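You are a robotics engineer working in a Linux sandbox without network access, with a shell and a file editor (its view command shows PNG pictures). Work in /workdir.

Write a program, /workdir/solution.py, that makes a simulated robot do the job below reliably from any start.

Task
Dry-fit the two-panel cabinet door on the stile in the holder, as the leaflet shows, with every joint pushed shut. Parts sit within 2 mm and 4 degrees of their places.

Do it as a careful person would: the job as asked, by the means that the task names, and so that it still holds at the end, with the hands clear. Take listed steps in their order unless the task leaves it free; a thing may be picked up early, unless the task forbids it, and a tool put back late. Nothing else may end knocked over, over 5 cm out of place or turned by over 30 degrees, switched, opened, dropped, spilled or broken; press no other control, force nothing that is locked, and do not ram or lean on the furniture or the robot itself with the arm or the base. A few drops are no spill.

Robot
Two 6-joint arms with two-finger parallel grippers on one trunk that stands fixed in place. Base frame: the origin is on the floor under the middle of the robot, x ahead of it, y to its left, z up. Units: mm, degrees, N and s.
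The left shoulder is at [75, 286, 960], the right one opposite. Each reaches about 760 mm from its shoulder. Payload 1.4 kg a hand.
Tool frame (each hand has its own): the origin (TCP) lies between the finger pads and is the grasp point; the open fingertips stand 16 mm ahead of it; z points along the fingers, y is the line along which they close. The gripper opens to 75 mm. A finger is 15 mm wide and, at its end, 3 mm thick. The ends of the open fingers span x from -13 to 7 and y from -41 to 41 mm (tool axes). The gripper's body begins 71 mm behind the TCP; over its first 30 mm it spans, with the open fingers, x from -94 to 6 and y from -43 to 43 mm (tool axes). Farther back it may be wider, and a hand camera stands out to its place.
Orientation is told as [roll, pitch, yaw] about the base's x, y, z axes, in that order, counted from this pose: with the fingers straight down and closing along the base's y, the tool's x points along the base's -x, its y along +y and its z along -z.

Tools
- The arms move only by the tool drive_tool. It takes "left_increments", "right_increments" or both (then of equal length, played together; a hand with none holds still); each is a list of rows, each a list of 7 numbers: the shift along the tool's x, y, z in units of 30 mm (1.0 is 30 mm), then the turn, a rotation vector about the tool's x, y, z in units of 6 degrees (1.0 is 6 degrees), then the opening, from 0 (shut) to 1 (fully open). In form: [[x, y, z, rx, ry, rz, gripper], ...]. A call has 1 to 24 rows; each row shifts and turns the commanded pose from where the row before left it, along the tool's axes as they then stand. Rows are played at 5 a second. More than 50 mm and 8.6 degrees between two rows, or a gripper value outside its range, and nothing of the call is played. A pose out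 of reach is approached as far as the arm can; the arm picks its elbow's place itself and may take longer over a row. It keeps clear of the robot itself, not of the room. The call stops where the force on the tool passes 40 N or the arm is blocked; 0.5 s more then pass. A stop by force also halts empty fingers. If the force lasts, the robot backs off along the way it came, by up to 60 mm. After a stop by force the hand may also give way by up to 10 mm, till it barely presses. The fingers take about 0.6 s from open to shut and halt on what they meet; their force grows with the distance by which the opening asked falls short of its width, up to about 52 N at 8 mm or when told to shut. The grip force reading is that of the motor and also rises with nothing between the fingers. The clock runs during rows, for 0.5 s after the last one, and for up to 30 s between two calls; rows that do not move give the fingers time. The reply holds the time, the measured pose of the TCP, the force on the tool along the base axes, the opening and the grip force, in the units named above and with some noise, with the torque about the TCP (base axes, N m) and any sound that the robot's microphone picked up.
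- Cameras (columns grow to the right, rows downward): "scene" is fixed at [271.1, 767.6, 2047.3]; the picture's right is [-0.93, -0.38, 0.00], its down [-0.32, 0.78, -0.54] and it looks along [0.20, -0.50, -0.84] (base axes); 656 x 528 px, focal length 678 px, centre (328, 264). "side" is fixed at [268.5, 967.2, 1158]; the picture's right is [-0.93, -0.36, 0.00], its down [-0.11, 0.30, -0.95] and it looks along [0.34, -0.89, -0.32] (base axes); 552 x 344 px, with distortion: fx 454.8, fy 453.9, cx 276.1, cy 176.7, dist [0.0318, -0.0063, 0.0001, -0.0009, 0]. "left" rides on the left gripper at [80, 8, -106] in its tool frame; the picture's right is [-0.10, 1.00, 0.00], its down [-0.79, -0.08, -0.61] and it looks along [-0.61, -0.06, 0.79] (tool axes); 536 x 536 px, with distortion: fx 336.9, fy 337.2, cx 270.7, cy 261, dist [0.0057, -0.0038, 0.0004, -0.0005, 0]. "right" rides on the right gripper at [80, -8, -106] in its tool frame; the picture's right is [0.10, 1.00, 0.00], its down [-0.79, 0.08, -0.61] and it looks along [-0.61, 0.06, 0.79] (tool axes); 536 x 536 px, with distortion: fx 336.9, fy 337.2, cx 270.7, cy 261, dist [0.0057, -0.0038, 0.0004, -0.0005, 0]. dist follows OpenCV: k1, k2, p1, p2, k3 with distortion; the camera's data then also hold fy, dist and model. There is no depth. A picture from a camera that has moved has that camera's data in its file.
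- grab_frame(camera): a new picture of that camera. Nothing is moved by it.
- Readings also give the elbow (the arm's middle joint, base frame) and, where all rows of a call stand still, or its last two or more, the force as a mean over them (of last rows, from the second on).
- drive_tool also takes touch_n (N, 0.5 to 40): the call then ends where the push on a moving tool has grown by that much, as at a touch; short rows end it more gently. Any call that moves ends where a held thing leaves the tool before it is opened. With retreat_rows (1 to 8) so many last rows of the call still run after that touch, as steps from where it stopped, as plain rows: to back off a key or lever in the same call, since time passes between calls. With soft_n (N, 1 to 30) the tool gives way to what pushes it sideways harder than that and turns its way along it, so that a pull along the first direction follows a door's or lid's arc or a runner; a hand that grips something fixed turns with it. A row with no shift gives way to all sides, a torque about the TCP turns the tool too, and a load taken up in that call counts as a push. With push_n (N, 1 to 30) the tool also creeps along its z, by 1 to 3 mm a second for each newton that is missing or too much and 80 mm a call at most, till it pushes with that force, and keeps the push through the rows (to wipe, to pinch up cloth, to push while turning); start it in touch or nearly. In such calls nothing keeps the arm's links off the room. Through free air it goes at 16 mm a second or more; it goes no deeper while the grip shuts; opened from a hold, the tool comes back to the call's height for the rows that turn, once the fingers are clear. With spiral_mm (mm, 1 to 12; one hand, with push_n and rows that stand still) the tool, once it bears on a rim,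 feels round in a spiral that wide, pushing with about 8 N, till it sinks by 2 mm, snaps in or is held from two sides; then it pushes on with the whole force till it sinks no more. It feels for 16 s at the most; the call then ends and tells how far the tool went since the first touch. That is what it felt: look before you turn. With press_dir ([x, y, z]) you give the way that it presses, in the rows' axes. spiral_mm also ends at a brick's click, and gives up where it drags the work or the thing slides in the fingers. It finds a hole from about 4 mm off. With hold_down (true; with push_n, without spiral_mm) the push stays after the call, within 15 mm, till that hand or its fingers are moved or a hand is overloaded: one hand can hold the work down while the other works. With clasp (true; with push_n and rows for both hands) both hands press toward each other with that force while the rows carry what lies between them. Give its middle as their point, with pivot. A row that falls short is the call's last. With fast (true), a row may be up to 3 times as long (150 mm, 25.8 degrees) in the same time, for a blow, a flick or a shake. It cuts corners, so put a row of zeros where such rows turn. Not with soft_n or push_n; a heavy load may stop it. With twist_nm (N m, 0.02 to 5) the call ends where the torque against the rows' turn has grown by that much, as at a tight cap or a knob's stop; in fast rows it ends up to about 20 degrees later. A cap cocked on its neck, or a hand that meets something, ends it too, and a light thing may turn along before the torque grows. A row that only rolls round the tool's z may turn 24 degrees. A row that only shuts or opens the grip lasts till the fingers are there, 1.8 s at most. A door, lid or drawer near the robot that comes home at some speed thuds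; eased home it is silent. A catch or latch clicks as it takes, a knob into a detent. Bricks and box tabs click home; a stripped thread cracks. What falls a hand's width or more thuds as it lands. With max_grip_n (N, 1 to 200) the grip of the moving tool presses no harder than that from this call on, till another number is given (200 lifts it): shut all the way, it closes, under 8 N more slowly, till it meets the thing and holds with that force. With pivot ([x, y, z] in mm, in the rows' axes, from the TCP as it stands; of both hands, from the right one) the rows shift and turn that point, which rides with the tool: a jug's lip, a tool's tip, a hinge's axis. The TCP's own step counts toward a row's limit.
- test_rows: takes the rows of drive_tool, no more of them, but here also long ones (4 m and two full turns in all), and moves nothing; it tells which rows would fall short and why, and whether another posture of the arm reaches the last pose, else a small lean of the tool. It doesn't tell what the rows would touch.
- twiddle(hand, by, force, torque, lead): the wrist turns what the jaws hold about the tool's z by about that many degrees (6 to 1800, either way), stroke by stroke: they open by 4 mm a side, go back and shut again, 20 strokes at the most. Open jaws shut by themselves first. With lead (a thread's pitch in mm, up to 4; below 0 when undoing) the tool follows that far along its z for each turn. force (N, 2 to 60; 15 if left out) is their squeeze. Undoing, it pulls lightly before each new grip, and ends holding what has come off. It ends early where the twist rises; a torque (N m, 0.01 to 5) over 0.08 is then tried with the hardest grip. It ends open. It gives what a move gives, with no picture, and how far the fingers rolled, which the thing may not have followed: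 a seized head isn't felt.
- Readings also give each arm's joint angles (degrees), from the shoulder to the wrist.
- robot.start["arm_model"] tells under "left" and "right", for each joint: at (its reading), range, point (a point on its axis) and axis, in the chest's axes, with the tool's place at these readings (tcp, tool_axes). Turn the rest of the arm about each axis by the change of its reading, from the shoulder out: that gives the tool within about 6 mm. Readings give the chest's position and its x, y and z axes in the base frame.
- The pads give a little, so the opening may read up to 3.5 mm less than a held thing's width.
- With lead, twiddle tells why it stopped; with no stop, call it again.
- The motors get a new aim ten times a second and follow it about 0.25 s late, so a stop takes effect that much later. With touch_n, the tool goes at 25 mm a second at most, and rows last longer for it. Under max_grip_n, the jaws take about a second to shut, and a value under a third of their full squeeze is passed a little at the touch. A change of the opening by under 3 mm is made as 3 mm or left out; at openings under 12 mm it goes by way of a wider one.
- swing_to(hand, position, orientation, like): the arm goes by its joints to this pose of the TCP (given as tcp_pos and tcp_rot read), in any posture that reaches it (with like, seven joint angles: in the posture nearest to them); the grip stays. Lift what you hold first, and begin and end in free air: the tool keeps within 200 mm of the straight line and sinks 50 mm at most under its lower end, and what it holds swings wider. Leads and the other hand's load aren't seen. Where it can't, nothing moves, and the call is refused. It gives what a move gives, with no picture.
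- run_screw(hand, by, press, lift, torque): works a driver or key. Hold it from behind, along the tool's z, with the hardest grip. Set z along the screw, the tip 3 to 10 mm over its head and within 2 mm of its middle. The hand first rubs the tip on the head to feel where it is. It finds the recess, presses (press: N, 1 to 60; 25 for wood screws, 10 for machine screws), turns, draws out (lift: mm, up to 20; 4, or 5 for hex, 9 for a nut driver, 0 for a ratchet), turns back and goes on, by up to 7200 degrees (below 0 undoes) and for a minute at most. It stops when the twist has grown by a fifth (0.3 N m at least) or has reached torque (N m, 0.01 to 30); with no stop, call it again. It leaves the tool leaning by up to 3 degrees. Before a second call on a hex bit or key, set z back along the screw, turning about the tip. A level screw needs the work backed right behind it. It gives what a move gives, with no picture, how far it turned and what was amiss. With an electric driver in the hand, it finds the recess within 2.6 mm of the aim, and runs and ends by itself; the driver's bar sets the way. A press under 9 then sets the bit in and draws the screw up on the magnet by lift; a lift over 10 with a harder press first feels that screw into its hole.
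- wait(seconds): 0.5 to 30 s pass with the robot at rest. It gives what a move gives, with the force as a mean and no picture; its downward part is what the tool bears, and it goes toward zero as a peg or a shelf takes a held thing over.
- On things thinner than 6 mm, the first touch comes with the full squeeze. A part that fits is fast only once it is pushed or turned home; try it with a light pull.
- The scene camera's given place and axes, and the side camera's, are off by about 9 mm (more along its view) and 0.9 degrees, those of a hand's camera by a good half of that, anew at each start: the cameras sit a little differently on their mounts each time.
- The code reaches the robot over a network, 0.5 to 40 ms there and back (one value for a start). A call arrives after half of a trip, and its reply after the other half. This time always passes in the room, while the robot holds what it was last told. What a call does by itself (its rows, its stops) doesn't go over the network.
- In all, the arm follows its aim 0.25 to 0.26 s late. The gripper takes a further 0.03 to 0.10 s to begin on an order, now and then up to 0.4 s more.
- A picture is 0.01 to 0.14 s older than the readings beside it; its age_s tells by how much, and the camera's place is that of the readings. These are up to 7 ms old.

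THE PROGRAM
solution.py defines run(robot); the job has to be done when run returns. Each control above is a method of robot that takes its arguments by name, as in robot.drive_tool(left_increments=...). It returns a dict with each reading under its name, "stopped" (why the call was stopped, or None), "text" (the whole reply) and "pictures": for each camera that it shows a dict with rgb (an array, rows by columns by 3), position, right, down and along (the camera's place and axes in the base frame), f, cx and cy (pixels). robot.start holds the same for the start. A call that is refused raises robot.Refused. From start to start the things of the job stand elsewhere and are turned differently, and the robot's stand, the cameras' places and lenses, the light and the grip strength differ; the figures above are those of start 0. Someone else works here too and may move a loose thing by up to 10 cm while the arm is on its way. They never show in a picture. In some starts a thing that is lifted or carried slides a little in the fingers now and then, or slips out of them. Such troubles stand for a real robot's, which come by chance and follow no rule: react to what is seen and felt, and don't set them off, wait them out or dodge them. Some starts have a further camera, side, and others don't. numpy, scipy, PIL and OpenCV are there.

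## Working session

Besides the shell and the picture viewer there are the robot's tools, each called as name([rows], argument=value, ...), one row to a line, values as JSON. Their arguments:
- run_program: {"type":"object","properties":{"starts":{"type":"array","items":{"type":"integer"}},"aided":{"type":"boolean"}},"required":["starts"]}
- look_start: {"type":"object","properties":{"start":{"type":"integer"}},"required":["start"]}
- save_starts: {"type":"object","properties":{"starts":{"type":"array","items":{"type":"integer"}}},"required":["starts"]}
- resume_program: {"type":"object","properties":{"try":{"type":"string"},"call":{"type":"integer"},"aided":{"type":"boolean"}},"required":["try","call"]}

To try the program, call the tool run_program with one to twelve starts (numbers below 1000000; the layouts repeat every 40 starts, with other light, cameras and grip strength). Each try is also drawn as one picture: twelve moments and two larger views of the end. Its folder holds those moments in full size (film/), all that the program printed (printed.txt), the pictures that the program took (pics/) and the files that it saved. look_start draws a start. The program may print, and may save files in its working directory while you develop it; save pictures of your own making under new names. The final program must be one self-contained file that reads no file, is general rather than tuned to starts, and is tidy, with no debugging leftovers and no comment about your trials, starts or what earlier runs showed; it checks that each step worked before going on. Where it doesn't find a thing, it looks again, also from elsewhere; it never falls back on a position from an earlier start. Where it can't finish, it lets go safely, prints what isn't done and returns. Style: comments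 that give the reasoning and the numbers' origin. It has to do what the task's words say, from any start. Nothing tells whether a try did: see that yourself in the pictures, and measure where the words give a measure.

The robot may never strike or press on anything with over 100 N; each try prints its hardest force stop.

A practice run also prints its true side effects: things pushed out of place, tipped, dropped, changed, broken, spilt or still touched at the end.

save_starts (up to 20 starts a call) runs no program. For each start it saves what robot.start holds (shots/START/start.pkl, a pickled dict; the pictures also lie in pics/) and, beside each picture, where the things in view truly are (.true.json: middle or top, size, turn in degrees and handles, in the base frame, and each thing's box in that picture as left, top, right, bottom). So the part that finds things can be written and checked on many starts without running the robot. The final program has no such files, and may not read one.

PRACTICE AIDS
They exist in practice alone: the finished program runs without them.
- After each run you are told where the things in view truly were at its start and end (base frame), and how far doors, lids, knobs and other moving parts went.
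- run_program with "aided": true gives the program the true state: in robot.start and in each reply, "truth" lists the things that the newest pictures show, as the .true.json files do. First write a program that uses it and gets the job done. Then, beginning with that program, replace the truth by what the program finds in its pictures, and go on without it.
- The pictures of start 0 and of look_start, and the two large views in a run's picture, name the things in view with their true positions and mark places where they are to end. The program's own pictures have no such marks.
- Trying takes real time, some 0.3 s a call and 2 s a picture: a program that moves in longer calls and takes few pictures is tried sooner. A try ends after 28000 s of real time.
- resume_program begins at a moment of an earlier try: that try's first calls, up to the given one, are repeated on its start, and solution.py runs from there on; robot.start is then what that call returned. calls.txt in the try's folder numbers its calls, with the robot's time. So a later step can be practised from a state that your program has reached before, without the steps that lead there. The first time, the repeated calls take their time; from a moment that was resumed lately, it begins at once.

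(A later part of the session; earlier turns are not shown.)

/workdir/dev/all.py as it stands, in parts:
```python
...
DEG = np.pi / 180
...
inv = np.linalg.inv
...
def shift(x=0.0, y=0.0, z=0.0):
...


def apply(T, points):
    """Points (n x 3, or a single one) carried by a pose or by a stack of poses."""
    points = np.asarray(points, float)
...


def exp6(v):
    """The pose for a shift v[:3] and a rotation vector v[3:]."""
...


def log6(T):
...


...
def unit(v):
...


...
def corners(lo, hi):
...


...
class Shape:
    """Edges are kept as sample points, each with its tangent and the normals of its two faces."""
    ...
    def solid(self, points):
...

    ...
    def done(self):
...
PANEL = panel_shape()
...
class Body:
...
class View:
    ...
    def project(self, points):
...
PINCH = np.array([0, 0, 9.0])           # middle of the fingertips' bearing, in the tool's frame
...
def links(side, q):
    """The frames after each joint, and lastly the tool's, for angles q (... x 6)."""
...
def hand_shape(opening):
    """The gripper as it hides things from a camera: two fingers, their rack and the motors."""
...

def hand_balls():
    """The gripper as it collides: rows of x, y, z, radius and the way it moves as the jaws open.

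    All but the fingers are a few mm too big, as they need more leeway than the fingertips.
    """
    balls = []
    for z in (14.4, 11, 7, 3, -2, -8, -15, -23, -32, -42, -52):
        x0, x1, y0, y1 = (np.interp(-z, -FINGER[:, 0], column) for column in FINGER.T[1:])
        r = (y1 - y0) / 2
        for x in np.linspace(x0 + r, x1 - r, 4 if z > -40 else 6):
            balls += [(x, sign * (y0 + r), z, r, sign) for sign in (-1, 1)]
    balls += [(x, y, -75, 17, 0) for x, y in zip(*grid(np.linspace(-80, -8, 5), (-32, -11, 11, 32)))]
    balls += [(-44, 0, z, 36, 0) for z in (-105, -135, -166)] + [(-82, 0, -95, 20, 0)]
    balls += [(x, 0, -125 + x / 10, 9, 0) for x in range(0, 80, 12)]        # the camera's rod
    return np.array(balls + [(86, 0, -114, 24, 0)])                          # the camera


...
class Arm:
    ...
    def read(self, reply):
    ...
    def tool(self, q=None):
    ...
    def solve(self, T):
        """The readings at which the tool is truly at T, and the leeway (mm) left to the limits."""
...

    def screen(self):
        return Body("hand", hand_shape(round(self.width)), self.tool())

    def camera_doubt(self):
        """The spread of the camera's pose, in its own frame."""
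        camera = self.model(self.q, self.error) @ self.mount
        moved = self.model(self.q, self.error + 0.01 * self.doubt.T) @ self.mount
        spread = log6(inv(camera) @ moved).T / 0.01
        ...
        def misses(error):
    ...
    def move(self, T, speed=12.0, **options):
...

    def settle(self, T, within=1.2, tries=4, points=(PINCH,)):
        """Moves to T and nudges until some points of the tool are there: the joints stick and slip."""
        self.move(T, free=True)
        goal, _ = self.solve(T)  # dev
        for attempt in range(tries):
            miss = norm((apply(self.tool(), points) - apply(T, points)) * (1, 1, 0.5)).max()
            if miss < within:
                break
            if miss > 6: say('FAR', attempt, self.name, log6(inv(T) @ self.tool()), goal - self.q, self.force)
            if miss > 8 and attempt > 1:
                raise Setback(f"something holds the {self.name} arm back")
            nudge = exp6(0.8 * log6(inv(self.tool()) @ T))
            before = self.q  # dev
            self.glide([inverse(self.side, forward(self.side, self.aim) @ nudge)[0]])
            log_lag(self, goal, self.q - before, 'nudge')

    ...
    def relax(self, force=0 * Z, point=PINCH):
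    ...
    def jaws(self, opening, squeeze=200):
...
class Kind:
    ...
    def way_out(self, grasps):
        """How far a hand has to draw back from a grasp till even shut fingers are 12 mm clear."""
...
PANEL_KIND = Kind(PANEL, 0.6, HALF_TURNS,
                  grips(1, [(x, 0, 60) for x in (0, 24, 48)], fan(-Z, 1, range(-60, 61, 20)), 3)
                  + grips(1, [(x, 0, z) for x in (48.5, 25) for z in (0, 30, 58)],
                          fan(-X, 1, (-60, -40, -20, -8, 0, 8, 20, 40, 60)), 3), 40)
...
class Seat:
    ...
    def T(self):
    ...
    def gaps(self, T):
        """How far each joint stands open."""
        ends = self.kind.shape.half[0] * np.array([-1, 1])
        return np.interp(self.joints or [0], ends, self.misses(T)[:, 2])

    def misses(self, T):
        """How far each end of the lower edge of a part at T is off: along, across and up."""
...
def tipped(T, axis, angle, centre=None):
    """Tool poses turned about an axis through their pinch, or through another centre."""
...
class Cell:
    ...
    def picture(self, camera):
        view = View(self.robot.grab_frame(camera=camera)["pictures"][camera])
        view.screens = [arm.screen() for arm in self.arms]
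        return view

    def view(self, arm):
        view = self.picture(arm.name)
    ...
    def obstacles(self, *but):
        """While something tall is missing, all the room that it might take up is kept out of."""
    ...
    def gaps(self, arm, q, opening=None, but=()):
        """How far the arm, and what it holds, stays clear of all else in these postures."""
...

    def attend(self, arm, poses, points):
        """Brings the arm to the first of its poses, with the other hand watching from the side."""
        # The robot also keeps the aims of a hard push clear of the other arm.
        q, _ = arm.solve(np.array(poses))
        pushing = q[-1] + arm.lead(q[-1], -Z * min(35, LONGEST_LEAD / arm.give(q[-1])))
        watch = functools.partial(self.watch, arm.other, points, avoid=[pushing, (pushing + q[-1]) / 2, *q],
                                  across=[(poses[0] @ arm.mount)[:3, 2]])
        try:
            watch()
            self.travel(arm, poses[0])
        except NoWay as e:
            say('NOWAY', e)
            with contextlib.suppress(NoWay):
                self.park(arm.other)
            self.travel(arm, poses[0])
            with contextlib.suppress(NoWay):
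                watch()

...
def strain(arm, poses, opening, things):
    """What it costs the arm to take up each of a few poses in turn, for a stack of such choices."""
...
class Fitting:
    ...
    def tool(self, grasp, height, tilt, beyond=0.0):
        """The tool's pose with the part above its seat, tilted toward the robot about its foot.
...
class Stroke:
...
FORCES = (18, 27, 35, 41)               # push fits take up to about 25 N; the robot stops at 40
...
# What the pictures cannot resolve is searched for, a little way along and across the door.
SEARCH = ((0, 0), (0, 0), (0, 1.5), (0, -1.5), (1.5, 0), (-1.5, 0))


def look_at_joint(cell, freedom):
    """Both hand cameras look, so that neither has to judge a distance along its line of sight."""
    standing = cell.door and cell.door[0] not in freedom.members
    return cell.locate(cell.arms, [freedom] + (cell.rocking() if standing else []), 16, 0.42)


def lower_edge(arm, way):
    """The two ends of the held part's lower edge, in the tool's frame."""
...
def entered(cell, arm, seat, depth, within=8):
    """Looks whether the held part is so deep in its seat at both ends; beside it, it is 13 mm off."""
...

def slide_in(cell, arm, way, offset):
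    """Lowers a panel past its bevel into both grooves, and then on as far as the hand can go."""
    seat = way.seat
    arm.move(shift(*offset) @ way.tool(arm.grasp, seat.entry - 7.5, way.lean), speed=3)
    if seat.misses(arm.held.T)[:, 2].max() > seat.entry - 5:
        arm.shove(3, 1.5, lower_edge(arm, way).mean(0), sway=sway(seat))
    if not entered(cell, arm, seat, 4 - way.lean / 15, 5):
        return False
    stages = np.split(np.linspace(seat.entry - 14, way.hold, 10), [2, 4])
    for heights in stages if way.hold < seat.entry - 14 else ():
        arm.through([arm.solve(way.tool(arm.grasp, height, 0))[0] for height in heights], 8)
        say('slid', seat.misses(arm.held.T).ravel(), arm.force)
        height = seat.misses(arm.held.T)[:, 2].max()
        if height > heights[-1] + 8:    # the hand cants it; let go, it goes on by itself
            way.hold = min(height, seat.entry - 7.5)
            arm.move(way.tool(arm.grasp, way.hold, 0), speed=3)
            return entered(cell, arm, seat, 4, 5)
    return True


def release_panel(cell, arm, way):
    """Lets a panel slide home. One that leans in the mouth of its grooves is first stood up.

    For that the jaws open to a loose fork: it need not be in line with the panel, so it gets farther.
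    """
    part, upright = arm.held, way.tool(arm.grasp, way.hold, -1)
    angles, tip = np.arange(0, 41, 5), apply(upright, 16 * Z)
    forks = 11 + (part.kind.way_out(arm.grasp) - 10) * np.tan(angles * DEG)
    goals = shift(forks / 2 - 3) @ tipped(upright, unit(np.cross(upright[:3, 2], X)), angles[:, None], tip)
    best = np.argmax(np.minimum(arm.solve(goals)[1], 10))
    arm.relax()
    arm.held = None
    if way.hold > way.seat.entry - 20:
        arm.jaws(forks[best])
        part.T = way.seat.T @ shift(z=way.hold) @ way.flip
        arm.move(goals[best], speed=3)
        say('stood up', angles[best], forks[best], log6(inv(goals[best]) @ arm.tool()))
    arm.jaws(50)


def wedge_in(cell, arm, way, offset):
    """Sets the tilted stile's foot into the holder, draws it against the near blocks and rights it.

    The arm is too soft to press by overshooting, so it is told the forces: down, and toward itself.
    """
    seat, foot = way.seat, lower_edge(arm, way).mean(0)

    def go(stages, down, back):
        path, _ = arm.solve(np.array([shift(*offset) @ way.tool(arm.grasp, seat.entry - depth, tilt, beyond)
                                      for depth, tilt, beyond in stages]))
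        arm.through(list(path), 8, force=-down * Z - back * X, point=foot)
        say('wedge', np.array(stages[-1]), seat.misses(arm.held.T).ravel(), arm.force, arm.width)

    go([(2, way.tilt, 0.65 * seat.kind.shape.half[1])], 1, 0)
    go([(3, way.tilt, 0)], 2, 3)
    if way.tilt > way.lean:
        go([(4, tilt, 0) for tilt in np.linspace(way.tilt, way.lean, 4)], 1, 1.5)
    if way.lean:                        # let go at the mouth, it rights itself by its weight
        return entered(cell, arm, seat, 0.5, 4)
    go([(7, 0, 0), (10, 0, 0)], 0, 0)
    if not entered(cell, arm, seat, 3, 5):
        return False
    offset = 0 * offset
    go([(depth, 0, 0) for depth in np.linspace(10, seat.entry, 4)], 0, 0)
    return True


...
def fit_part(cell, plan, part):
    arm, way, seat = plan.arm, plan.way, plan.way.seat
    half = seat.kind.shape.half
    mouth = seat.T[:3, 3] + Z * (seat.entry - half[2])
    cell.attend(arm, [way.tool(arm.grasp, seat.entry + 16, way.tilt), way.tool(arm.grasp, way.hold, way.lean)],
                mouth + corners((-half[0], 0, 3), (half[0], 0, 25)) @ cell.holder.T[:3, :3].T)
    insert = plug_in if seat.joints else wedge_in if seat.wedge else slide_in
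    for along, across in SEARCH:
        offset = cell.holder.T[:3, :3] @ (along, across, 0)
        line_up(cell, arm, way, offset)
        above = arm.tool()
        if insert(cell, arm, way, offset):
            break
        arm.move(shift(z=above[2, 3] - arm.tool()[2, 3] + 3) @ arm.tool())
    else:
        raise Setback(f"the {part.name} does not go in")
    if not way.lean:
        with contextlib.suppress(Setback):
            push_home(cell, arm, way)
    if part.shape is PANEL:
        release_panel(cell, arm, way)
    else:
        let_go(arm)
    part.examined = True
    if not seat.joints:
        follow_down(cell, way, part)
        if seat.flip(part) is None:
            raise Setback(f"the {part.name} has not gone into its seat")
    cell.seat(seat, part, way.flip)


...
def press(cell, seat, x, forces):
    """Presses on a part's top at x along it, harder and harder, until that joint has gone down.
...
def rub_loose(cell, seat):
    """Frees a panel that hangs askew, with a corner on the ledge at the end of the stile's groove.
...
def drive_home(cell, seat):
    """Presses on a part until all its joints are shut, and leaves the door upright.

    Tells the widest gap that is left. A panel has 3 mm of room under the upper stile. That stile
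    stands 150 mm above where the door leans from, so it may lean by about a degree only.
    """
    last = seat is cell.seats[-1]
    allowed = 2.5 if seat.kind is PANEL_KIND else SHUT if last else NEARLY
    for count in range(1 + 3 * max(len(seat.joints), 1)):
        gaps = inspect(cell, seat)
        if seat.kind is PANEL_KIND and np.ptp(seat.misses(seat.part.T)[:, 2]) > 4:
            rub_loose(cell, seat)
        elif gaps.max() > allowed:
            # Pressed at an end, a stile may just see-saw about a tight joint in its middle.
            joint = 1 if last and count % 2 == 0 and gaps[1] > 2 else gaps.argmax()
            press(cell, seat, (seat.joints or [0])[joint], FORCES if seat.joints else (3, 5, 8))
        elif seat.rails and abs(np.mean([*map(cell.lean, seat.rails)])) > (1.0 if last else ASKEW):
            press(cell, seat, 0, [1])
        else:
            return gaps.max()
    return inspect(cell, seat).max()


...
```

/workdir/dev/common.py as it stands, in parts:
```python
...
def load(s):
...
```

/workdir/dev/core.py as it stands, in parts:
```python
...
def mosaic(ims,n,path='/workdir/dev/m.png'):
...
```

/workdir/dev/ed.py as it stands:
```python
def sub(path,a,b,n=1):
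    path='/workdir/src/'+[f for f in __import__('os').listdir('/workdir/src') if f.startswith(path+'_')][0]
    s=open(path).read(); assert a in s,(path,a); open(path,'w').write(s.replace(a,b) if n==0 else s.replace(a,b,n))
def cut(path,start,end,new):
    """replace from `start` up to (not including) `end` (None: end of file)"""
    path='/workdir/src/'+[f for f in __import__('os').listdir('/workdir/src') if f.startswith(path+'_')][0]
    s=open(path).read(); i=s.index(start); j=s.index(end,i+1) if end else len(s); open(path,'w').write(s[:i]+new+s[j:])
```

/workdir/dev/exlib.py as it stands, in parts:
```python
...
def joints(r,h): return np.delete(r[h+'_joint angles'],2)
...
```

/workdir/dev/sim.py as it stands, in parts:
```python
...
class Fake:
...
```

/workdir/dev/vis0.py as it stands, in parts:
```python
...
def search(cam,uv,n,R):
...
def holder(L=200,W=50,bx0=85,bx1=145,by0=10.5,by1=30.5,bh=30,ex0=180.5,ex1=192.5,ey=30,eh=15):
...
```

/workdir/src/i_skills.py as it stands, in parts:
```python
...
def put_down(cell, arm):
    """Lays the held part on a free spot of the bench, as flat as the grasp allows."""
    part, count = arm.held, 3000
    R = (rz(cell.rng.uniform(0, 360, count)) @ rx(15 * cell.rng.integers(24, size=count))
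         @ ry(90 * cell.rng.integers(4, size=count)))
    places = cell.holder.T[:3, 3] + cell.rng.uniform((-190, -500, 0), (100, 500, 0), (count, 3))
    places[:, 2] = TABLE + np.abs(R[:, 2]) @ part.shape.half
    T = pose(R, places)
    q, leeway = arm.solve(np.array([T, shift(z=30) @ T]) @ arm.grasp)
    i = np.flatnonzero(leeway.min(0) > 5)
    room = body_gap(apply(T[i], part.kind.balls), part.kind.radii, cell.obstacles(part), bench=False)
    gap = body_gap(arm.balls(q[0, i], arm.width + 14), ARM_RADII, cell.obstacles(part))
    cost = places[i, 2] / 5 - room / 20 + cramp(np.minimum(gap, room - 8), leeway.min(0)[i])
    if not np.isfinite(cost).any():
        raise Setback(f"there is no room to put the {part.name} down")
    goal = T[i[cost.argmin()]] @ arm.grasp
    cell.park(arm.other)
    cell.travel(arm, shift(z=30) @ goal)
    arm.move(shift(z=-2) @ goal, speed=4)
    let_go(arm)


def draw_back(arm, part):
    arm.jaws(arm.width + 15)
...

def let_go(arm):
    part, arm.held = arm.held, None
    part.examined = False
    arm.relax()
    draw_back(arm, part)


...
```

```bash
cd /workdir && W=200 ./trc 50 | awk -F'[][]' '$2>=1180 && $2<=1355' | grep -v "^\[[0-9]*\] find\|show L\|PRINT\|ev \|line \|examine\|still" | grep -v "look L.*True" | tail -32; W=200 ./trc 50 | awk -F'[][]' '$2>=1325 && $2<=1350' | tail -14
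```

```text
[1184] ===== right panel
[1189] check grip [99.] [-1.1 -0. 0.4 0. -0.4 0.1]
[1189] plan 2.4 right [58.1 -0.2 7.5 -147.8 -0. 102.5] 0.0 (10, 133)
[1228] entered [-0.1 -1.6 138.7 -0.1 0.5 136.7] [-3.1 -0.7 -0.1] [-5.2 -2.1]
[1249] entered [-0.1 1.9 140.2 -0.1 3.3 138.4] [-0.5 0.5 0.8] [-6.2 -2.2]
[1273] entered [-0.6 2.3 132.5 -0.6 2.1 131.9] [2.5 0.7 -1.] [-6.1 -1.4]
[1275] drive_tool ['heard: thud']
[1276] stood up 5 13.274705251674025 [0.4 -1.3 -0.1 0.1 -0.1 0.]
[1279] followed [-34.8 -12.1 -18. -15.9 -21.4 -21.9 -23.7 -35.9 -36.6 -38.5 -43.9 -45.1 -41.2 -21. -20.9 -46.1 -52. -55. -30.7] [0. 0.1 -4.9 0. 0. -4.5]
[1279] SETBACK the panel is gone from its seat
[1285] ===== right panel
[1289] look L254 ['left'] False sup 0.38/521 cam 0.0/0.0 0.1s
[1291] look L255 ['left'] False sup 0.42/431 cam 0.0/0.0 0.1s
[1295] look L257 ['left'] False sup 0.31/132 cam 0.0/0.0 0.1s
[1306] look L260 ['left'] False sup 0.37/522 cam 0.0/0.0 0.1s
[1308] look L261 ['left'] False sup 0.42/441 cam 0.0/0.0 0.1s
[1309] drive_tool ['heard: thud']
[1312] look L263 ['left'] False sup 0.31/128 cam 0.0/0.0 0.1s
[1319] look L266 ['right'] False sup 0.00/0 cam 0.0/0.0 0.1s
[1322] look L268 ['right'] False sup 0.00/0 cam 0.0/0.0 0.1s
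[1327] look L270 ['left'] False sup 0.00/0 cam 0.0/0.0 0.1s
[1337] look L274 ['left'] False sup 0.39/524 cam 0.0/0.0 0.1s
[1343] look L277 ['left'] False sup 0.28/131 cam 0.0/0.0 0.1s
[1348] SETBACK not found: panel
[1352] ===== right panel
[1348] find panel 0.07 [619.7 541.8 812. 0. 0. -98.4]
[1348] find panel 0.01 [659.2 177.3 812. 0. -0. -151.4]
[1348] find panel 0.00 [722.9 -217.4 817.8 -0.1 0.1 -122.1]
[1348] find panel 0.03 [658.1 -269.8 812. 0. -0. -12.8]
[1348] find panel 0.08 [601. 16.8 860.2 -3.6 3.4 -93.9]
[1348] find panel 0.17 [602.1 16.7 860.2 -3.6 3.4 -93.9]
[1348] find panel 0.00 [658.9 -481.4 743. 5.2 -124.8 -124.8]
[1348] find panel 0.07 [619.7 541.8 812. 0. 0. -98.4]
[1348] find panel 0.01 [659.2 177.3 812. 0. -0. -151.4]
[1348] find panel 0.00 [722.9 -217.4 817.8 -0.1 0.1 -122.1]
[1348] find panel 0.03 [658.1 -269.8 812. 0. -0. -12.8]
[1348] show L280
[1348] PRINT setback: not found: panel
[1348] SETBACK not found: panel
```

```bash
cd /workdir && W=260 ./trc 50 | awk -F'[][]' '$2>=1255 && $2<=1280' | cut -c1-200; ./trc 50 | grep -n "1273\] look" ; ./mo 50 251 252 -s 0.7
```

```text
[1256] look L248 ['left', 'right'] True sup 0.73/440 | panel 0.87/165 [0.4 -0.1 -1.6 -0.1 -0.2 0.1] | stile 0.64/275 [-0. -0. 0.1 -0. -0. 0.] | rail 0.20/14 [-0. 0. 0. -0.1 0. 0.] | rail 0.60/141 [0.2
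[1256] line 4 [0.4 -2.1 2.3 1.1 -2.1 1.9]
[1260] look L249 ['left', 'right'] True sup 0.70/451 | panel 0.84/168 [0.3 -0.2 -0.4 -0.1 -0.1 0.1] | stile 0.62/283 [-0.1 0. 0. -0. -0. 0.] | rail 0.28/18 [-0. 0. 0. 0.2 0. -0.2] | rail 0.56/146 [0.2
[1260] line 4 [0.3 -1. 0.5 0.3 -1. 0.5]
[1266] look L250 ['left', 'right'] True sup 0.71/448 | panel 0.85/164 [-0.3 -0.1 -0.3 -0.1 -0. 0.] | stile 0.63/283 [-0. 0. -0. -0. 0. 0.] | rail 0.37/18 [-0. 0. 0. 0.2 0. -0.2] | rail 0.57/146 [0.2 -
[1266] line 4 [0.5 0.4 0.6 1.2 0.3 0.5]
[1270] look L251 ['left', 'right'] True sup 0.71/452 | panel 0.84/165 [0.3 -0.1 0.6 -0.1 0.1 0.1] | stile 0.63/287 [-0. 0. -0. -0. -0. 0.] | rail 0.35/19 [-0. -0. 0. 0.4 0. -0.1] | rail 0.57/148 [0.2 
[1270] line 4 [0.1 0.5 -0.2 -0.5 0.5 -0.2]
[1273] look L252 ['left', 'right'] True sup 0.70/435 | panel 0.87/157 [0.1 0. 1.2 -0. -0.1 0.1] | stile 0.60/278 [0. 0. 0. -0.1 -0. 0.] | rail 0.33/21 [0. 0. 0. -0.1 0. -0.3] | rail 0.53/142 [0.1 -0. 
[1273] entered [-0.6 2.3 132.5 -0.6 2.1 131.9] [2.5 0.7 -1.] [-6.1 -1.4]
[1275] drive_tool ['heard: thud']
[1276] stood up 5 13.274705251674025 [0.4 -1.3 -0.1 0.1 -0.1 0.]
[1279] look L253 ['left', 'right'] True sup 0.59/359 | stile 0.59/359 [0. -0. 0. -0. 0. -0.] | rail 0.31/25 [0. 0. 0. -0.5 0. 0.] | rail 0.57/170 [0.1 -0.1 0. 0.9 0. 0.1] | rail 0.74/125 [-0.2 0. 0. -
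[1279] followed [-34.8 -12.1 -18. -15.9 -21.4 -21.9 -23.7 -35.9 -36.6 -38.5 -43.9 -45.1 -41.2 -21. -20.9 -46.1 -52. -55. -30.7] [0. 0.1 -4.9 0. 0. -4.5]
[1279] PRINT setback: the panel is gone from its seat
[1279] SETBACK the panel is gone from its seat
581:[1273] look L252 ['left', 'right'] True sup 0.70/435 | panel 0.87/157 [0.1 0. 1.2 -0. -0.1 0.1] | stile 0.60/278 [0. 0. 0. -0.1 -0. 0.] | rail 0.33/21 [0. 0. 0. -0.1 0. -0.3] | rail 0.53/142 [0.1 -0. 0. 0.5 0. 0.6] | rail 0.76/107 [-0.1 0. 
```

View /workdir/dev/m.png

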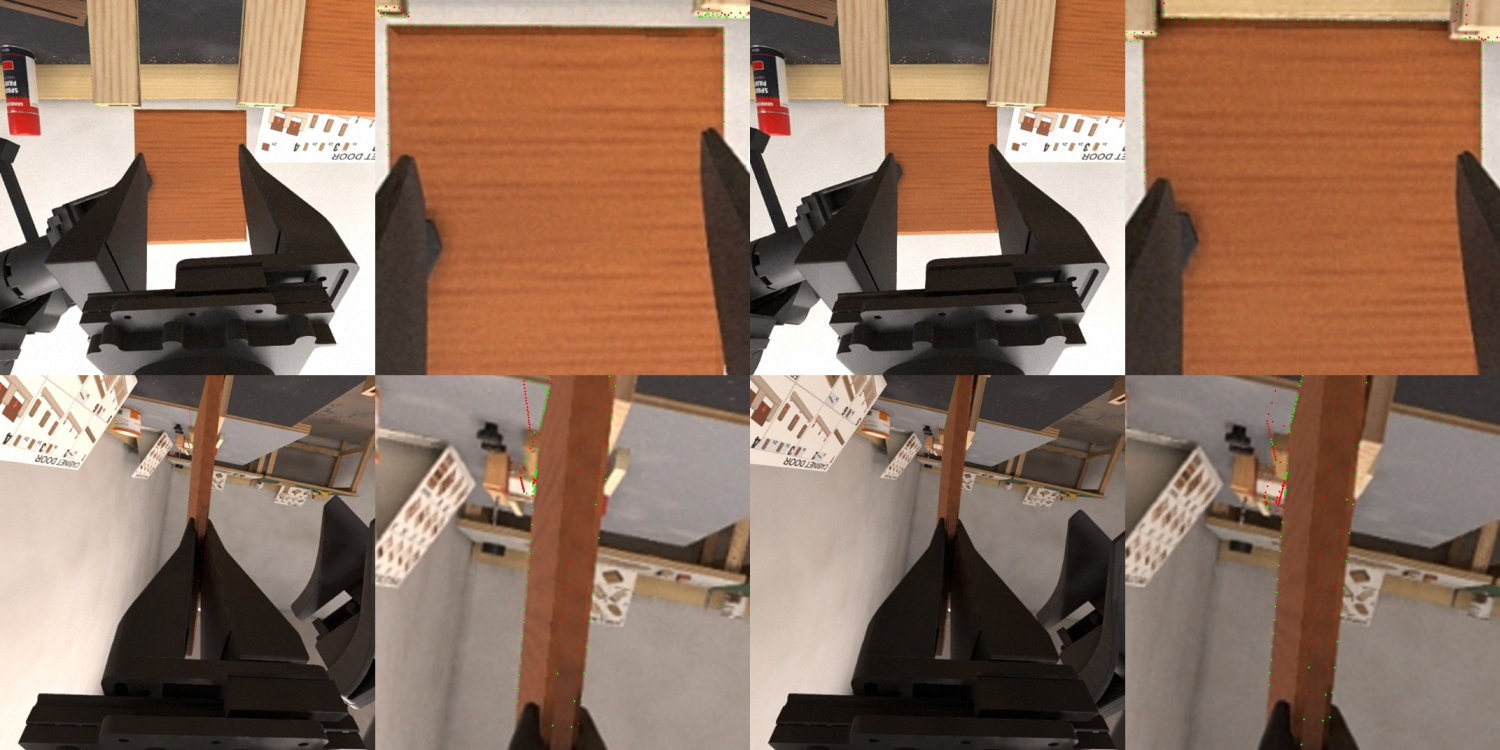

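```bash
cd /workdir && PYTHONPATH=dev python3 - <<'E'
from ed import *
# observer
sub('g','''    def attend(self, arm, poses, points):
        """Brings the arm to the first of its poses, with the other hand watching from the side."""
''','''    def attend(self, arm, poses, points, swaying=False):
        """Brings the arm to the first of its poses, with the other hand watching from the side.

        Where something `swaying` has to be met, what counts most is to see across the door.
        """
''')
sub('g','''        watch = functools.partial(self.watch, arm.other, points, avoid=[pushing, (pushing + q[-1]) / 2, *q],
                                  across=[(poses[0] @ arm.mount)[:3, 2]])
''','''        sight = (poses[0] @ arm.mount)[:3, 2]
        watch = functools.partial(self.watch, arm.other, points, [pushing, (pushing + q[-1]) / 2, *q],
                                  [2 * X, sight / 2] if swaying else [sight])
''')
sub('j','''                mouth + corners((-half[0], 0, 3), (half[0], 0, 25)) @ cell.holder.T[:3, :3].T)
''','''                mouth + corners((-half[0], 0, 3), (half[0], 0, 25)) @ cell.holder.T[:3, :3].T,
                part.shape is PANEL)
''')
# settle in contact
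sub('e','''    def settle(self, T, within=1.2, tries=4, points=(PINCH,)):
        """Moves to T and nudges until some points of the tool are there: the joints stick and slip."""
        self.move(T, free=True)
''','''    def settle(self, T, within=1.2, tries=4, points=(PINCH,), free=True):
        """Moves to T and nudges until some points of the tool are there: the joints stick and slip."""
        self.move(T, 12 if free else 3, free=free)
''')
# corner first
cut('j','def slide_in(','    if not entered(cell, arm, seat, 4 - way.lean / 15, 5):','''def feel_for_groove(arm, corner, dabs, free):
    """Dabs a corner of the held panel down at one place after the other, until it sinks in."""
    for above, below in dabs:
        arm.settle(above, 0.9, 2, [corner], free)
        arm.move(below, speed=3)
        short = (apply(arm.tool(), corner) - apply(below, corner))[2]
        say('dab', (apply(arm.tool(), corner) - apply(below, corner)), arm.force)
        if short < DAB - 3:
            return below
        arm.move(above, speed=4)
    raise NoGroove


def corners_in(cell, arm, way, offset):
    """Sets a panel's corners into their grooves one after the other, as each rail sways by itself."""
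    ends, level = lower_edge(arm, way), shift(*offset) @ way.tool(arm.grasp, way.seat.entry, way.lean)
    choices = []
    for (first, second), cant in itertools.product((ends, ends[::-1]), (7, 4.5, 0)):
        low = apply(level, first)
        along = unit(apply(level, second) - low)
        canted = tipped(level, np.cross(along, Z), cant, low)
        cost = strain(arm, shift(z=[[4], [-DAB]]) @ canted, arm.width, cell.obstacles(arm.held))[0]
        choices.append((min(cost, 2) - cant / 7, first, second, low, along, canted))
    _, first, second, low, along, canted = min(choices, key=lambda choice: choice[0])
    say('cant', np.array([c[0] for c in choices]))
    # Each corner comes down a little inward, clear of the floor of its groove.
    sunk = feel_for_groove(arm, first, [shift(*(across * X + 1.8 * along)) @ shift(z=[4, -DAB]) @ canted
                                        for across in FEELING], True)
    motion = shift(*-2.8 * along) @ sunk @ inv(canted)
    feel_for_groove(arm, second, [
        tipped(motion @ np.array([canted, level]), np.cross(along, X), across / 121 / DEG, apply(motion, low))
        for across in FEELING], False)


def slide_in(cell, arm, way, offset):
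    """Lowers a panel past its bevel into both grooves, and then on as far as the hand can go."""
    seat = way.seat
    try:
        corners_in(cell, arm, way, offset)
    except NoGroove:
        return False
''')
sub('j','''SEARCH = ((0, 0), (0, 0), (0, 1.5), (0, -1.5), (1.5, 0), (-1.5, 0))
''','''SEARCH = ((0, 0), (0, 0), (0, 1.5), (0, -1.5), (1.5, 0), (-1.5, 0))
FEELING = (0, 2.2, -2.2, 4.4, -4.4)     # a groove catches a panel's edge from 1.9 mm off
DAB = 7.5                               # how far a panel is set in: its bevel takes 4 mm


class NoGroove(Setback):
    """A panel's corner has not found its groove."""
''')
# gaps at both ends of loose fits
sub('f','''        """How far each joint stands open."""
        ends = self.kind.shape.half[0] * np.array([-1, 1])
        return np.interp(self.joints or [0], ends, self.misses(T)[:, 2])
''','''        """How far each joint stands open; of a loose fit, how far each end stands proud."""
        ends = self.kind.shape.half[0] * np.array([-1, 1])
        return np.interp(self.joints or ends, ends, self.misses(T)[:, 2])
''')
sub('j','''        if seat.kind is PANEL_KIND and np.ptp(seat.misses(seat.part.T)[:, 2]) > 4:
            rub_loose(cell, seat)
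        elif gaps.max() > allowed:
            # Pressed at an end, a stile may just see-saw about a tight joint in its middle.
            joint = 1 if last and count % 2 == 0 and gaps[1] > 2 else gaps.argmax()
            press(cell, seat, (seat.joints or [0])[joint], FORCES if seat.joints else (3, 5, 8))
''','''        if seat.kind is PANEL_KIND and np.ptp(gaps) > 4:
            rub_loose(cell, seat)
        elif gaps.max() > allowed and not seat.joints:
            press(cell, seat, 0, (3, 5, 8))
        elif gaps.max() > allowed:
            # Pressed at an end, a stile may just see-saw about a tight joint in its middle.
            joint = 1 if last and count % 2 == 0 and gaps[1] > 2 else gaps.argmax()
            press(cell, seat, seat.joints[joint], FORCES)
''')
# stand up, for stile and panel
cut('j','def release_panel(','def wedge_in(','''def stand_up(arm, way):
    """Rights a part that leans in the mouth of its seat, so that it slides home.

    For that the jaws open to a loose fork: it need not be in line with the part, so it gets farther.
    """
    part, upright = arm.held, way.tool(arm.grasp, way.hold, -1)
    angles, near_tip = np.arange(0, 41, 5), apply(upright, 16 * Z) - X * arm.gripped / 2
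    forks = 5 + arm.gripped * np.cos(angles * DEG) + (part.kind.way_out(arm.grasp) - 10) * np.sin(angles * DEG)
    goals = (tipped(upright, unit(np.cross(upright[:3, 2], X)), angles[:, None], near_tip)
             @ shift(y=(forks - arm.gripped) / 2 * np.sign(upright[0, 1])))
    best = np.argmax(np.minimum(arm.solve(goals)[1], 10))
    arm.relax()
    arm.held, part.T = None, way.seat.T @ shift(z=way.hold) @ way.flip
    arm.jaws(forks[best])
    arm.move(goals[best], speed=3)
    say('stood up', angles[best], forks[best], log6(inv(goals[best]) @ arm.tool()))


def release(arm, way):
    """A panel drops out of the way by itself; from other parts the hand draws back."""
    part = arm.held
    if way.lean > 8 or part.shape is PANEL and way.hold > way.seat.entry - 20:
        stand_up(arm, way)
    else:
        arm.relax()
    arm.held = None
    if part.shape is PANEL:
        arm.jaws(50)
    else:
        draw_back(arm, part)


''')
sub('j','''    if part.shape is PANEL:
        release_panel(cell, arm, way)
    else:
        let_go(arm)
    part.examined = True
''','''    release(arm, way)
    part.examined = True
''')
sub('i','''    arm.move(shift(z=-2) @ goal, speed=4)
    let_go(arm)
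''','''    arm.move(shift(z=-2) @ goal, speed=4)
    arm.held, part.examined = None, False
    arm.relax()
    draw_back(arm, part)
''')
cut('i','def let_go(','# -----','')
E
grep -n "let_go" src/*; sed -n '/^def draw_back/,/^GRIP_RADIUS/p' src/i_skills.py; cat dev/core.py | head -30
```

```text
def draw_back(arm, part):
    arm.jaws(arm.width + 15)
    arm.move(arm.tool() @ shift(z=-part.kind.way_out(arm.grasp) - 3))


# ---------------------------------------------------------------------------
# Sliding the stand round where no hand gets in line with its panels, and back again
# ---------------------------------------------------------------------------

GRIP_RADIUS = 75.0      # of the stand's friction on the bench: 50 if spread evenly, 90 at the corners
import glob,sys,pickle,json,time,os
_src=''.join(open(f).read() for f in sorted(glob.glob('/workdir/src/[a-z]_*.py')))
exec(compile(_src,'/workdir/dev/all.py','exec')); open('/workdir/dev/all.py','w').write(_src)
from common import load,truth
np.set_printoptions(precision=1,suppress=True,linewidth=170)
def draw(v,bodies,scene=None,k=1,im=None,col=(0,255,0)):
    if im is None: im=cv2.resize(v.rgb[:,:,::-1],None,fx=k,fy=k,interpolation=cv2.INTER_CUBIC)
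    for b in bodies:
        e=Edges(v,b,bodies if scene is None else scene)
        for u in e.uv: cv2.circle(im,(int((u[0]+.5)*k),int((u[1]+.5)*k)),1 if k>1 else 0,col,-1)
    return im
def mosaic(ims,n,path='/workdir/dev/m.png'):
    h=max(i.shape[0] for i in ims); w=max(i.shape[1] for i in ims)
    ims=[np.pad(i,((0,h-i.shape[0]),(0,w-i.shape[1]),(0,0))) for i in ims]
    while len(ims)%n: ims.append(np.zeros_like(ims[0]))
    cv2.imwrite(path,np.vstack([np.hstack(ims[i:i+n]) for i in range(0,len(ims),n)]))
def truth_bodies(tr):
    B=[]
    for t in tr:
        sh={'door stile':STILE,'narrow rail':NARROW_RAIL,'wide rail':WIDE_RAIL,'door panel':PANEL,'tenon block':BLOCK,'panel stand':STAND,'beech tenon':TENON}.get(t['name'])
        if sh is None: continue
        c=list(t['centre'])
        if sh is STILE and t['tilt']==0: c[2]+=.5
        B.append(Body(t['name'],sh,pose(rz(t['yaw'])@rx(90 if t['tilt']==90 else 0),c)))
    return B
```

```bash
cd /workdir && W=150 ./trc 036_start69 2>/dev/null | head -0; cat runs/036_start69/trace.txt | sed 's/  */ /g; s/\[ /[/g' | cut -c1-150 | awk -F'[][]' '$2>=58 && $2<=215' | grep -v "look L\|show L\|PRINT\|find\|line\|groove\|ev \|examine\|still" | head -50; for d in runs/03[2-6]*; do echo $d $(awk '/===== lower stile/{f=1} /===== lower left/{f=0} f' $d/trace.txt | sed 's/  */ /g; s/\[ /[/g' | grep "wedge \[30\|followed" | sed 's/.*followed \[[^]]*\]/F/; s/.*wedge \[[^]]*\]/W/' | cut -d']' -f1 | head -4); done 2>/dev/null
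```

```text
[58] ===== lower stile
[61] plan 1.5 right [69.9 0. 17.9 166.3 0. -68.9] 10.0 (0, 0)
[69] clamped 19.7 [-0.2 0. 0.2 0. 0. -0. ]
[71] plan 0.0 right [69.4 0.2 16.1 165.7 0.4 -68.8] 0.0 (0, 0)
[73] drive_tool ['left hand out of reach, approached as far as the arm can: row 5 (row 5: the arm would meet the other arm; short by 20.0 mm and 2.0 d
[85] wedge [2. 8. 6.5] [0.6 6.1 29. 0.6 5.7 29.5] [-5.2 -0.6 0.3] 19.7
[86] wedge [3 8 0] [-1.5 -5.7 25. -1.5 -1.8 24.9] [2. -0.5 -1.1] 19.7
[87] wedge [4. 0. 0.] [0. -2.8 20.8 0. -0.7 24.4] [-1.2 1.1 -1. ] 19.7
[88] wedge [10 0 0] [-0.5 -1.2 20.8 -0.5 0. 20.9] [-1.2 -0.1 -1.1] 19.7
[90] entered [-0.5 0.1 20. -0.5 -0.3 20.9] [-1.2 -0.1 -1.1] []
[91] wedge [30. 0. 0.] [-5.1 -0.7 14.6 -5.2 0.3 6.7] [-0.9 0.1 0.6] 19.7
[93] push 4 [-5.8 -1.5 11.6 -5.9 -0.5 2.4] [3.5 0.2 -0.3] give 4.8
[95] seen [-4.4 -0.3 16.5 -4.7 -0.1 0.3] [-0.3 -0. 0.1 0. 1.2 -0.1] []
[97] push 4 [-4.6 -0.1 17.4 -5. 0. -0.6] [1.5 0.1 0.1] give 4.8
[99] seen [-4.3 -0.3 16.5 -4.7 -0. 0.4] [-0.1 0. -0. 0.1 0.8 -0. ] []
[101] push 5 [-4. 0.7 19.1 -4.5 0.2 0.6] [2.9 -0.3 -3.3] give 4.8
[103] seen [-4.3 -0.3 16.4 -4.7 -0.1 0.4] [-0. 0. -0. 0.3 0.5 -0.1] []
[108] followed [265. 247.1 246.4 77. ] [-4.2 0. 16.3 -4.6 -0.4 0. ]
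[108] SETBACK the stile has not gone into its seat
[116] ===== lower stile
[117] plan 0.8 right [7. -0. 20.1 -173.9 0. 46.6] 10.0 (4, 24)
[125] clamped 22.2 [-0.9 -0. -0. 0. 0.1 -0. ]
[127] plan 0.5 right [5.9 -0.9 21.1 -174.2 1. 41.4] 0.0 (4, 24)
[133] FAR 0 right [7. 3.7 16.2 -1.1 -1.1 1.1] [0.5 -1.6 -1.1 2. 1.6 -0.5] [-1.3 -2. -7. ]
[134] FAR 1 right [6.3 3.1 13.6 -0.8 0.5 0.7] [0. -1.8 0.1 0.7 -0.1 -0.4] [0.7 -2.2 -9.8]
[135] FAR 2 right [5.5 2.2 8.1 -0.8 1. 0.5] [0. -1.5 0.9 -0.6 -0.5 -0.2] [7.9 1.7 -9.6]
[136] FAR 3 right [5. 2.1 6.9 -0.7 0.9 0.2] [0. -1.2 0.6 -0.4 -0.5 0.1] [4.4 0. -12. ]
[140] FAR 0 right [4.7 2.7 4.6 -1. -0.4 1.6] [0.6 -0.4 -0.3 -0.1 1. -1. ] [0.1 -2.5 -2.5]
[141] drive_tool ['right hand out of reach, approached as far as the arm can: row 1 (row 1: the arm would meet the other arm; short by 5.0 mm and 1.0 
[141] FAR 1 right [4.7 2.7 4.6 -0.9 -0.4 1.6] [0.6 -0.3 -0.6 0.2 0.9 -1. ] [-0.2 -2.9 -2.7]
[142] drive_tool ['right hand out of reach, approached as far as the arm can: row 1 (row 1: the arm would meet the other arm; short by 6.0 mm and 2.0 
[142] FAR 2 right [4.7 2.7 4.6 -0.9 -0.4 1.6] [0.6 -0.3 -0.6 0.2 0.9 -1. ] [-0.6 -2.8 -2.8]
[142] SETBACK something holds the right arm back
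[147] drive_tool ['stopped in row 6 (right hand): the held thing left the tool; the commanded pose is now the measured one']
[149] ===== lower stile
[154] check grip [-13.9 -93.4 -10.7 -12.7 -89.5 -17.2 -0.6 -42.1 -2.2 -97.3 -57.6 6.5 -113.2 -29.5 -110.9 -30. -96.2 -9.8] [25.2 -0.3 -3.1 0.2 -4.2 2.
[154] plan 1.3 right [3.8 -0.7 23.8 -178.2 -0.5 17.8] 0.0 (12, 24)
[158] SETBACK the stile is not where it should be
[164] ===== lower stile
[170] seated lower stile [-0.8 -0.3 16.3 -1.1 0.1 0.3] []
[186] press right 0 3 give 4.7 pitch 24 sunk 7.8 [0. 0. 0. -0. 0. 0.] [-1.5 -7. -0.7] []
[189] seated lower stile [0.4 -0.1 0.4 0.4 0. 0.1] []
[189] true 0.25423728978954685 [([547.0, -61.0, 774.0], 90.0, 0)]
[189] ===== lower left tenon
[194] plan 2.0 right [-4.9 0. 20.9 175.7 -0. 39. ] 0.0 None
[202] clamped 7.0 [0.5 0. 0.7 -0. 0.2 -0. ]
[204] plan 1.8 right [-3.5 0. 20.5 175.2 0. 40.8] 0.0 None
runs/032_start41 F [1.4 0.5 27.6 1.4 0.6 27.4
runs/032_start42 F [0.1 -0.4 0.3 0.1 -0.4 0.
runs/032_start44 F [-1.1 0.1 16.1 -1.5 -0.2 0.1
runs/032_start50 F [-0.8 0. 15.5 -1.1 0.4 0.4
runs/032_start56
runs/032_start59 F [-1.3 0.2 16.1 -1.7 -0. 0.1
runs/032_start69 W [-0.6 0.3 0.5 -0.6 0.8 1.1 F [-0.4 -0.1 -0.1 -0.4 -0.2 0.2
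runs/032_start77
runs/034_start59
runs/035_start42
runs/036_start41 F [-0.4 0.3 27.5 -0.4 0.6 27.3
runs/036_start44 F [-0.2 -0.3 0.1 -0.2 -0.2 0.3
runs/036_start46 F [-0.1 0.1 4.4 -0.1 0.1 4.9
runs/036_start50 F [-0.3 -0. 15.7 -0.7 0.4 -0.1
runs/036_start56
runs/036_start69 W [-5.1 -0.7 14.6 -5.2 0.3 6.7 F [-4.2 0. 16.3 -4.6 -0.4 0.
runs/036_start72 F [0.2 0.7 26. 0.2 0.8 25.6
runs/036_start77 F [0.1 0.1 7.7 0.1 -0.2 8.6
```

```bash
cd /workdir && python3 - <<'E'
import glob,re,collections
D=collections.defaultdict(list)
for d in sorted(glob.glob('runs/03[2-6]*')):
    L=open(d+'/trace.txt').read().split('\n')
    for a,b in zip(L,L[1:]):
        m=re.search(r'\] seated (.*?) \[',b)
        if m and 'look L' in a:
            s=re.search(r'sup ([\d.]+)/(\d+) \| \w+ ([\d.]+)/(\d+)',a)
            k=m[1] if 'stile' in m[1] else m[1].split()[0]+' tenon' if 'tenon' in m[1] else m[1].split()[-1]
            D[k].append((float(s[3]),d[-2:]))
for k,v in D.items():
    v.sort(); print(k,len(v),' '.join('%.2f(%s)'%x for x in v[:12]),'median',v[len(v)//2][0])
E
```

```text
lower stile 21 0.43(46) 0.57(46) 0.79(50) 0.87(50) 0.90(72) 0.91(42) 0.92(41) 0.92(41) 0.92(44) 0.92(59) 0.94(44) 0.94(50) median 0.94
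lower tenon 40 0.59(42) 0.70(44) 0.72(59) 0.73(44) 0.75(44) 0.77(44) 0.77(50) 0.77(69) 0.78(42) 0.78(69) 0.78(69) 0.79(41) median 0.82
rail 30 0.76(72) 0.77(44) 0.81(41) 0.81(42) 0.81(50) 0.82(69) 0.83(41) 0.83(69) 0.84(41) 0.84(41) 0.84(44) 0.84(44) median 0.85
panel 23 0.63(44) 0.67(44) 0.70(42) 0.73(72) 0.78(69) 0.83(69) 0.85(59) 0.89(59) 0.90(42) 0.90(50) 0.93(59) 0.93(59) median 0.93
upper tenon 29 0.60(69) 0.72(69) 0.73(69) 0.74(42) 0.74(72) 0.76(44) 0.78(42) 0.81(44) 0.81(44) 0.81(44) 0.82(72) 0.83(41) median 0.84
upper stile 23 0.83(41) 0.84(41) 0.84(41) 0.84(44) 0.85(44) 0.86(41) 0.86(42) 0.86(42) 0.86(42) 0.87(72) 0.87(72) 0.87(72) median 0.87
```

```bash
cd /workdir && ls runs/036_start56 | grep -v "^L" | head; cat dev/t27.py; python3 - <<'E'
import pickle,cv2
p=pickle.load(open('/workdir/runs/036_start56/scene.pkl','rb'))
print(p['position'])
cv2.imwrite('/workdir/dev/m.png',cv2.resize(p['rgb'][:,:,::-1],None,fx=1.6,fy=1.6,interpolation=cv2.INTER_CUBIC))
E
```

```text
calls.txt
film
film.png
lag.txt
pics
printed.txt
scene.pkl
setback0155.pkl
setback0245.pkl
setback0306.pkl
from sim import *
import core,glob
log=[]
core.say=lambda *a: log.append(a)
def alltruth(n):
    out=[]
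    for m in (n%40,n%40+40):
        if m<60:
            for b in truth_bodies(truth(m)):
                if not any(o.name==b.name and norm(o.T[:3,3]-b.T[:3,3])<5 for o in out): out.append(b)
    return out
def cases():
    seen={}
    for f in sorted(glob.glob('/workdir/runs/*/scene.pkl')):
        if int(f.split('/')[-2][:3]) in (33,34,35): continue
        seen.setdefault(int(f.split('start')[1].split('/')[0]),f)
    return [(n,f) for n,f in sorted(seen.items())]+[(n,None) for n in range(60) if n not in seen]
def one(n,f):
    cell=Cell(Fake(n if n<60 else n%40)); del log[:]
    p=pickle.load(open(f,'rb')) if f else cell.robot.start['pictures']['scene']
    cell.park=lambda a:0; cell.robot.grab_frame=lambda camera: {'pictures':{'scene':p}}
    if f:
        for a in cell.arms: a.q=np.array([-85,0,88,80,90,0.])
    core.searches=lambda cell,first: iter([(first,.4)])
    core.calibrate=lambda *a:0
    try: find_holder(cell)
    except Setback as e: return print(n,e,log[-1][2]),None
    out=['H'+log[-1][2]]; cell.missing[:]=kit(); S=Search(cell,scene_view(cell))
    h=HOLD[n%40][1]; M=pose(rz(-90),(h[0],h[1],774.5))@inv(cell.holder.T); T=alltruth(n)
    if norm(M[:3,3]-0)>0 and norm(cell.holder.T[:2,3]-h[:2])>45: out.append('OFF%d'%norm(cell.holder.T[:2,3]-h[:2]))
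    for g in sorted(cell.missing, key=lambda group: -norm(group[0].shape.half)):
        S.find(g,.42); m=log[-1][2]; tag=''
        if g[0] in cell.bodies and g[0].name!='leaflet':
            ref=g[0] if g[0].name!='stand' else g[1]
            d=min([norm((M@ref.T)[:2,3]-b.T[:2,3]) for b in T if b.name.split()[-1]==ref.name],default=999)
            tag='!%d'%d if d>12 else ''
        elif g[0] not in cell.bodies: tag='-'
        out.append(g[0].name[:3]+m[1:]+tag)
    ph=[]
    for g in kit()[3:5]+[[Part('tenon',TENON_KIND)]]:
        S.find(g,9); ph.append(g[0].name[0]+log[-1][2][1:])
    print(n,'P' if f else ' ',*out,'|',*ph,flush=True)
    return cell,S
if __name__=='__main__':
    C=cases(); a=sys.argv[1:]
    if a[0]=='half': C=[c for c in C if c[1] or c[0] in (1,13,32,33,47,49,45,17)][int(a[1])::2]
    else: C=[c for c in C if str(c[0]) in a]
    ims=[]
    for n,f in C:
        cell,S=one(n,f)
        if S: ims.append(draw(S.view,cell.bodies))
    if a[0]!='half': mosaic(ims[:4],2)
[-814.  -873.2 1918.8]
```

View /workdir/dev/m.png

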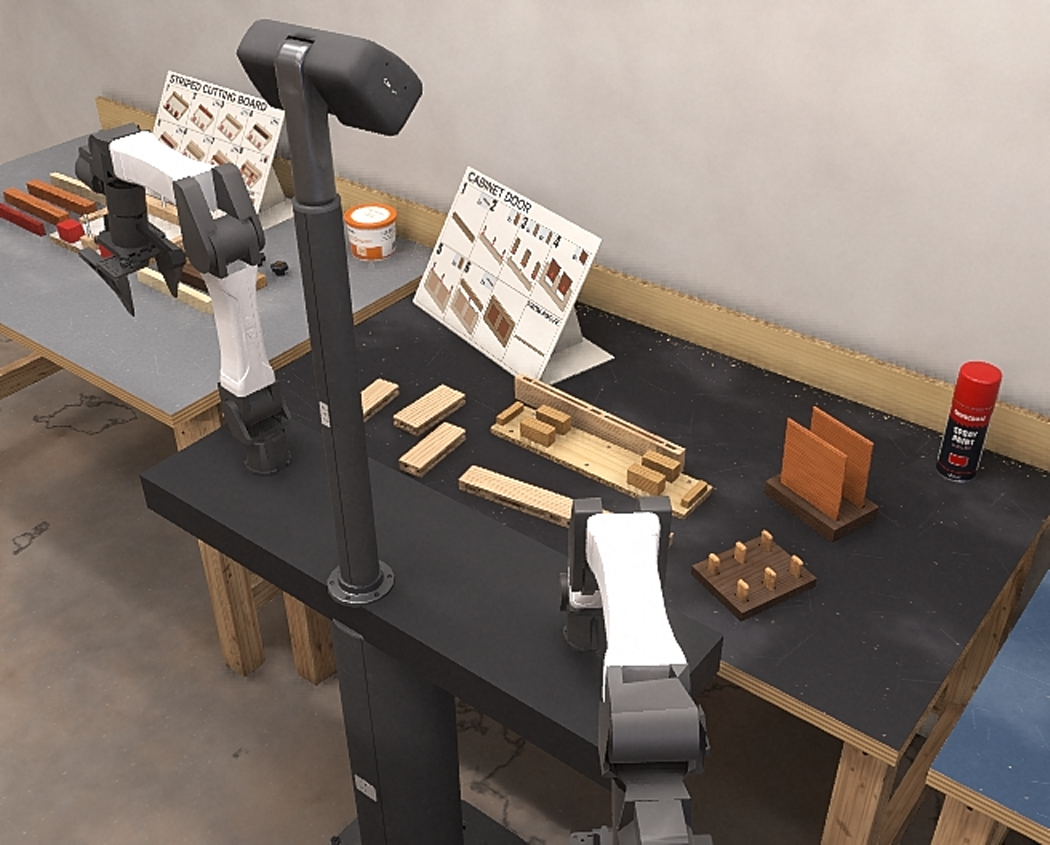

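```bash
cd /workdir && PYTHONPATH=dev python3 - <<'E'
from ed import *
sub('d','''def hand_balls():''','''# What else of the robot may hide the bench: the links, each with its number, and the fixed parts.
LINK_SCREENS = [(1, Shape().solid(corners((-42, -48, -40), (42, 48, 300))).done()),
                (2, Shape().solid(corners((-100, -44, -30), (-15, 44, 290))).done())]
TRUNK = [Body("trunk", Shape().solid(corners(lo, hi)).done(), np.eye(4)) for lo, hi in (
    ((-135, -450, 800), (145, 450, 850)), ((-125, -28, 850), (-65, 28, 1750)),
    ((15, 255, 850), (105, 345, 960)), ((15, -345, 850), (105, -255, 960)))]


def hand_balls():''')
sub('e','''    def screen(self):
        return Body("hand", hand_shape(round(self.width)), self.tool())
''','''    def screen(self):
        return Body("hand", hand_shape(round(self.width)), self.tool())

    def link_screens(self):
        frames = [exp6(self.error[6:12]) @ frame for frame in links(self.side, self.q + self.error[:6])]
        return [Body("link", shape, frames[number]) for number, shape in LINK_SCREENS]
''')
sub('g','''        view.screens = [arm.screen() for arm in self.arms]
''','''        view.screens = [arm.screen() for arm in self.arms]
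        if camera == "scene":
            view.screens += TRUNK + self.left.link_screens() + self.right.link_screens()
''')
E
cat > dev/t30.py <<'E'
from sim import *
import glob
ims=[]
fs=sorted(glob.glob('/workdir/runs/036*/scene.pkl'))+sorted(glob.glob('/workdir/runs/032*/scene.pkl'))
c=[]
for n in range(60):
    p=load(n)['pictures']['scene']
    if p['position'][0]<-200: c.append(n)
print(c)
for n in c[:int(sys.argv[2])][int(sys.argv[1]):]:
    cell=Cell(Fake(n)); cell.robot.grab_frame=lambda camera: cell.robot.start
    v=cell.picture('scene'); im=v.rgb[:,:,::-1].copy()
    for b in v.screens:
        for h in b.shape.hulls: cv2.polylines(im,[cv2.convexHull(v.project(apply(b.T,h)).round().astype(np.int32))],True,(0,255,0))
    ims.append(im)
mosaic(ims,3)
E
cd dev && python3 t30.py 0 6
```

```text
[13, 20, 23, 29, 43, 48, 56]
```

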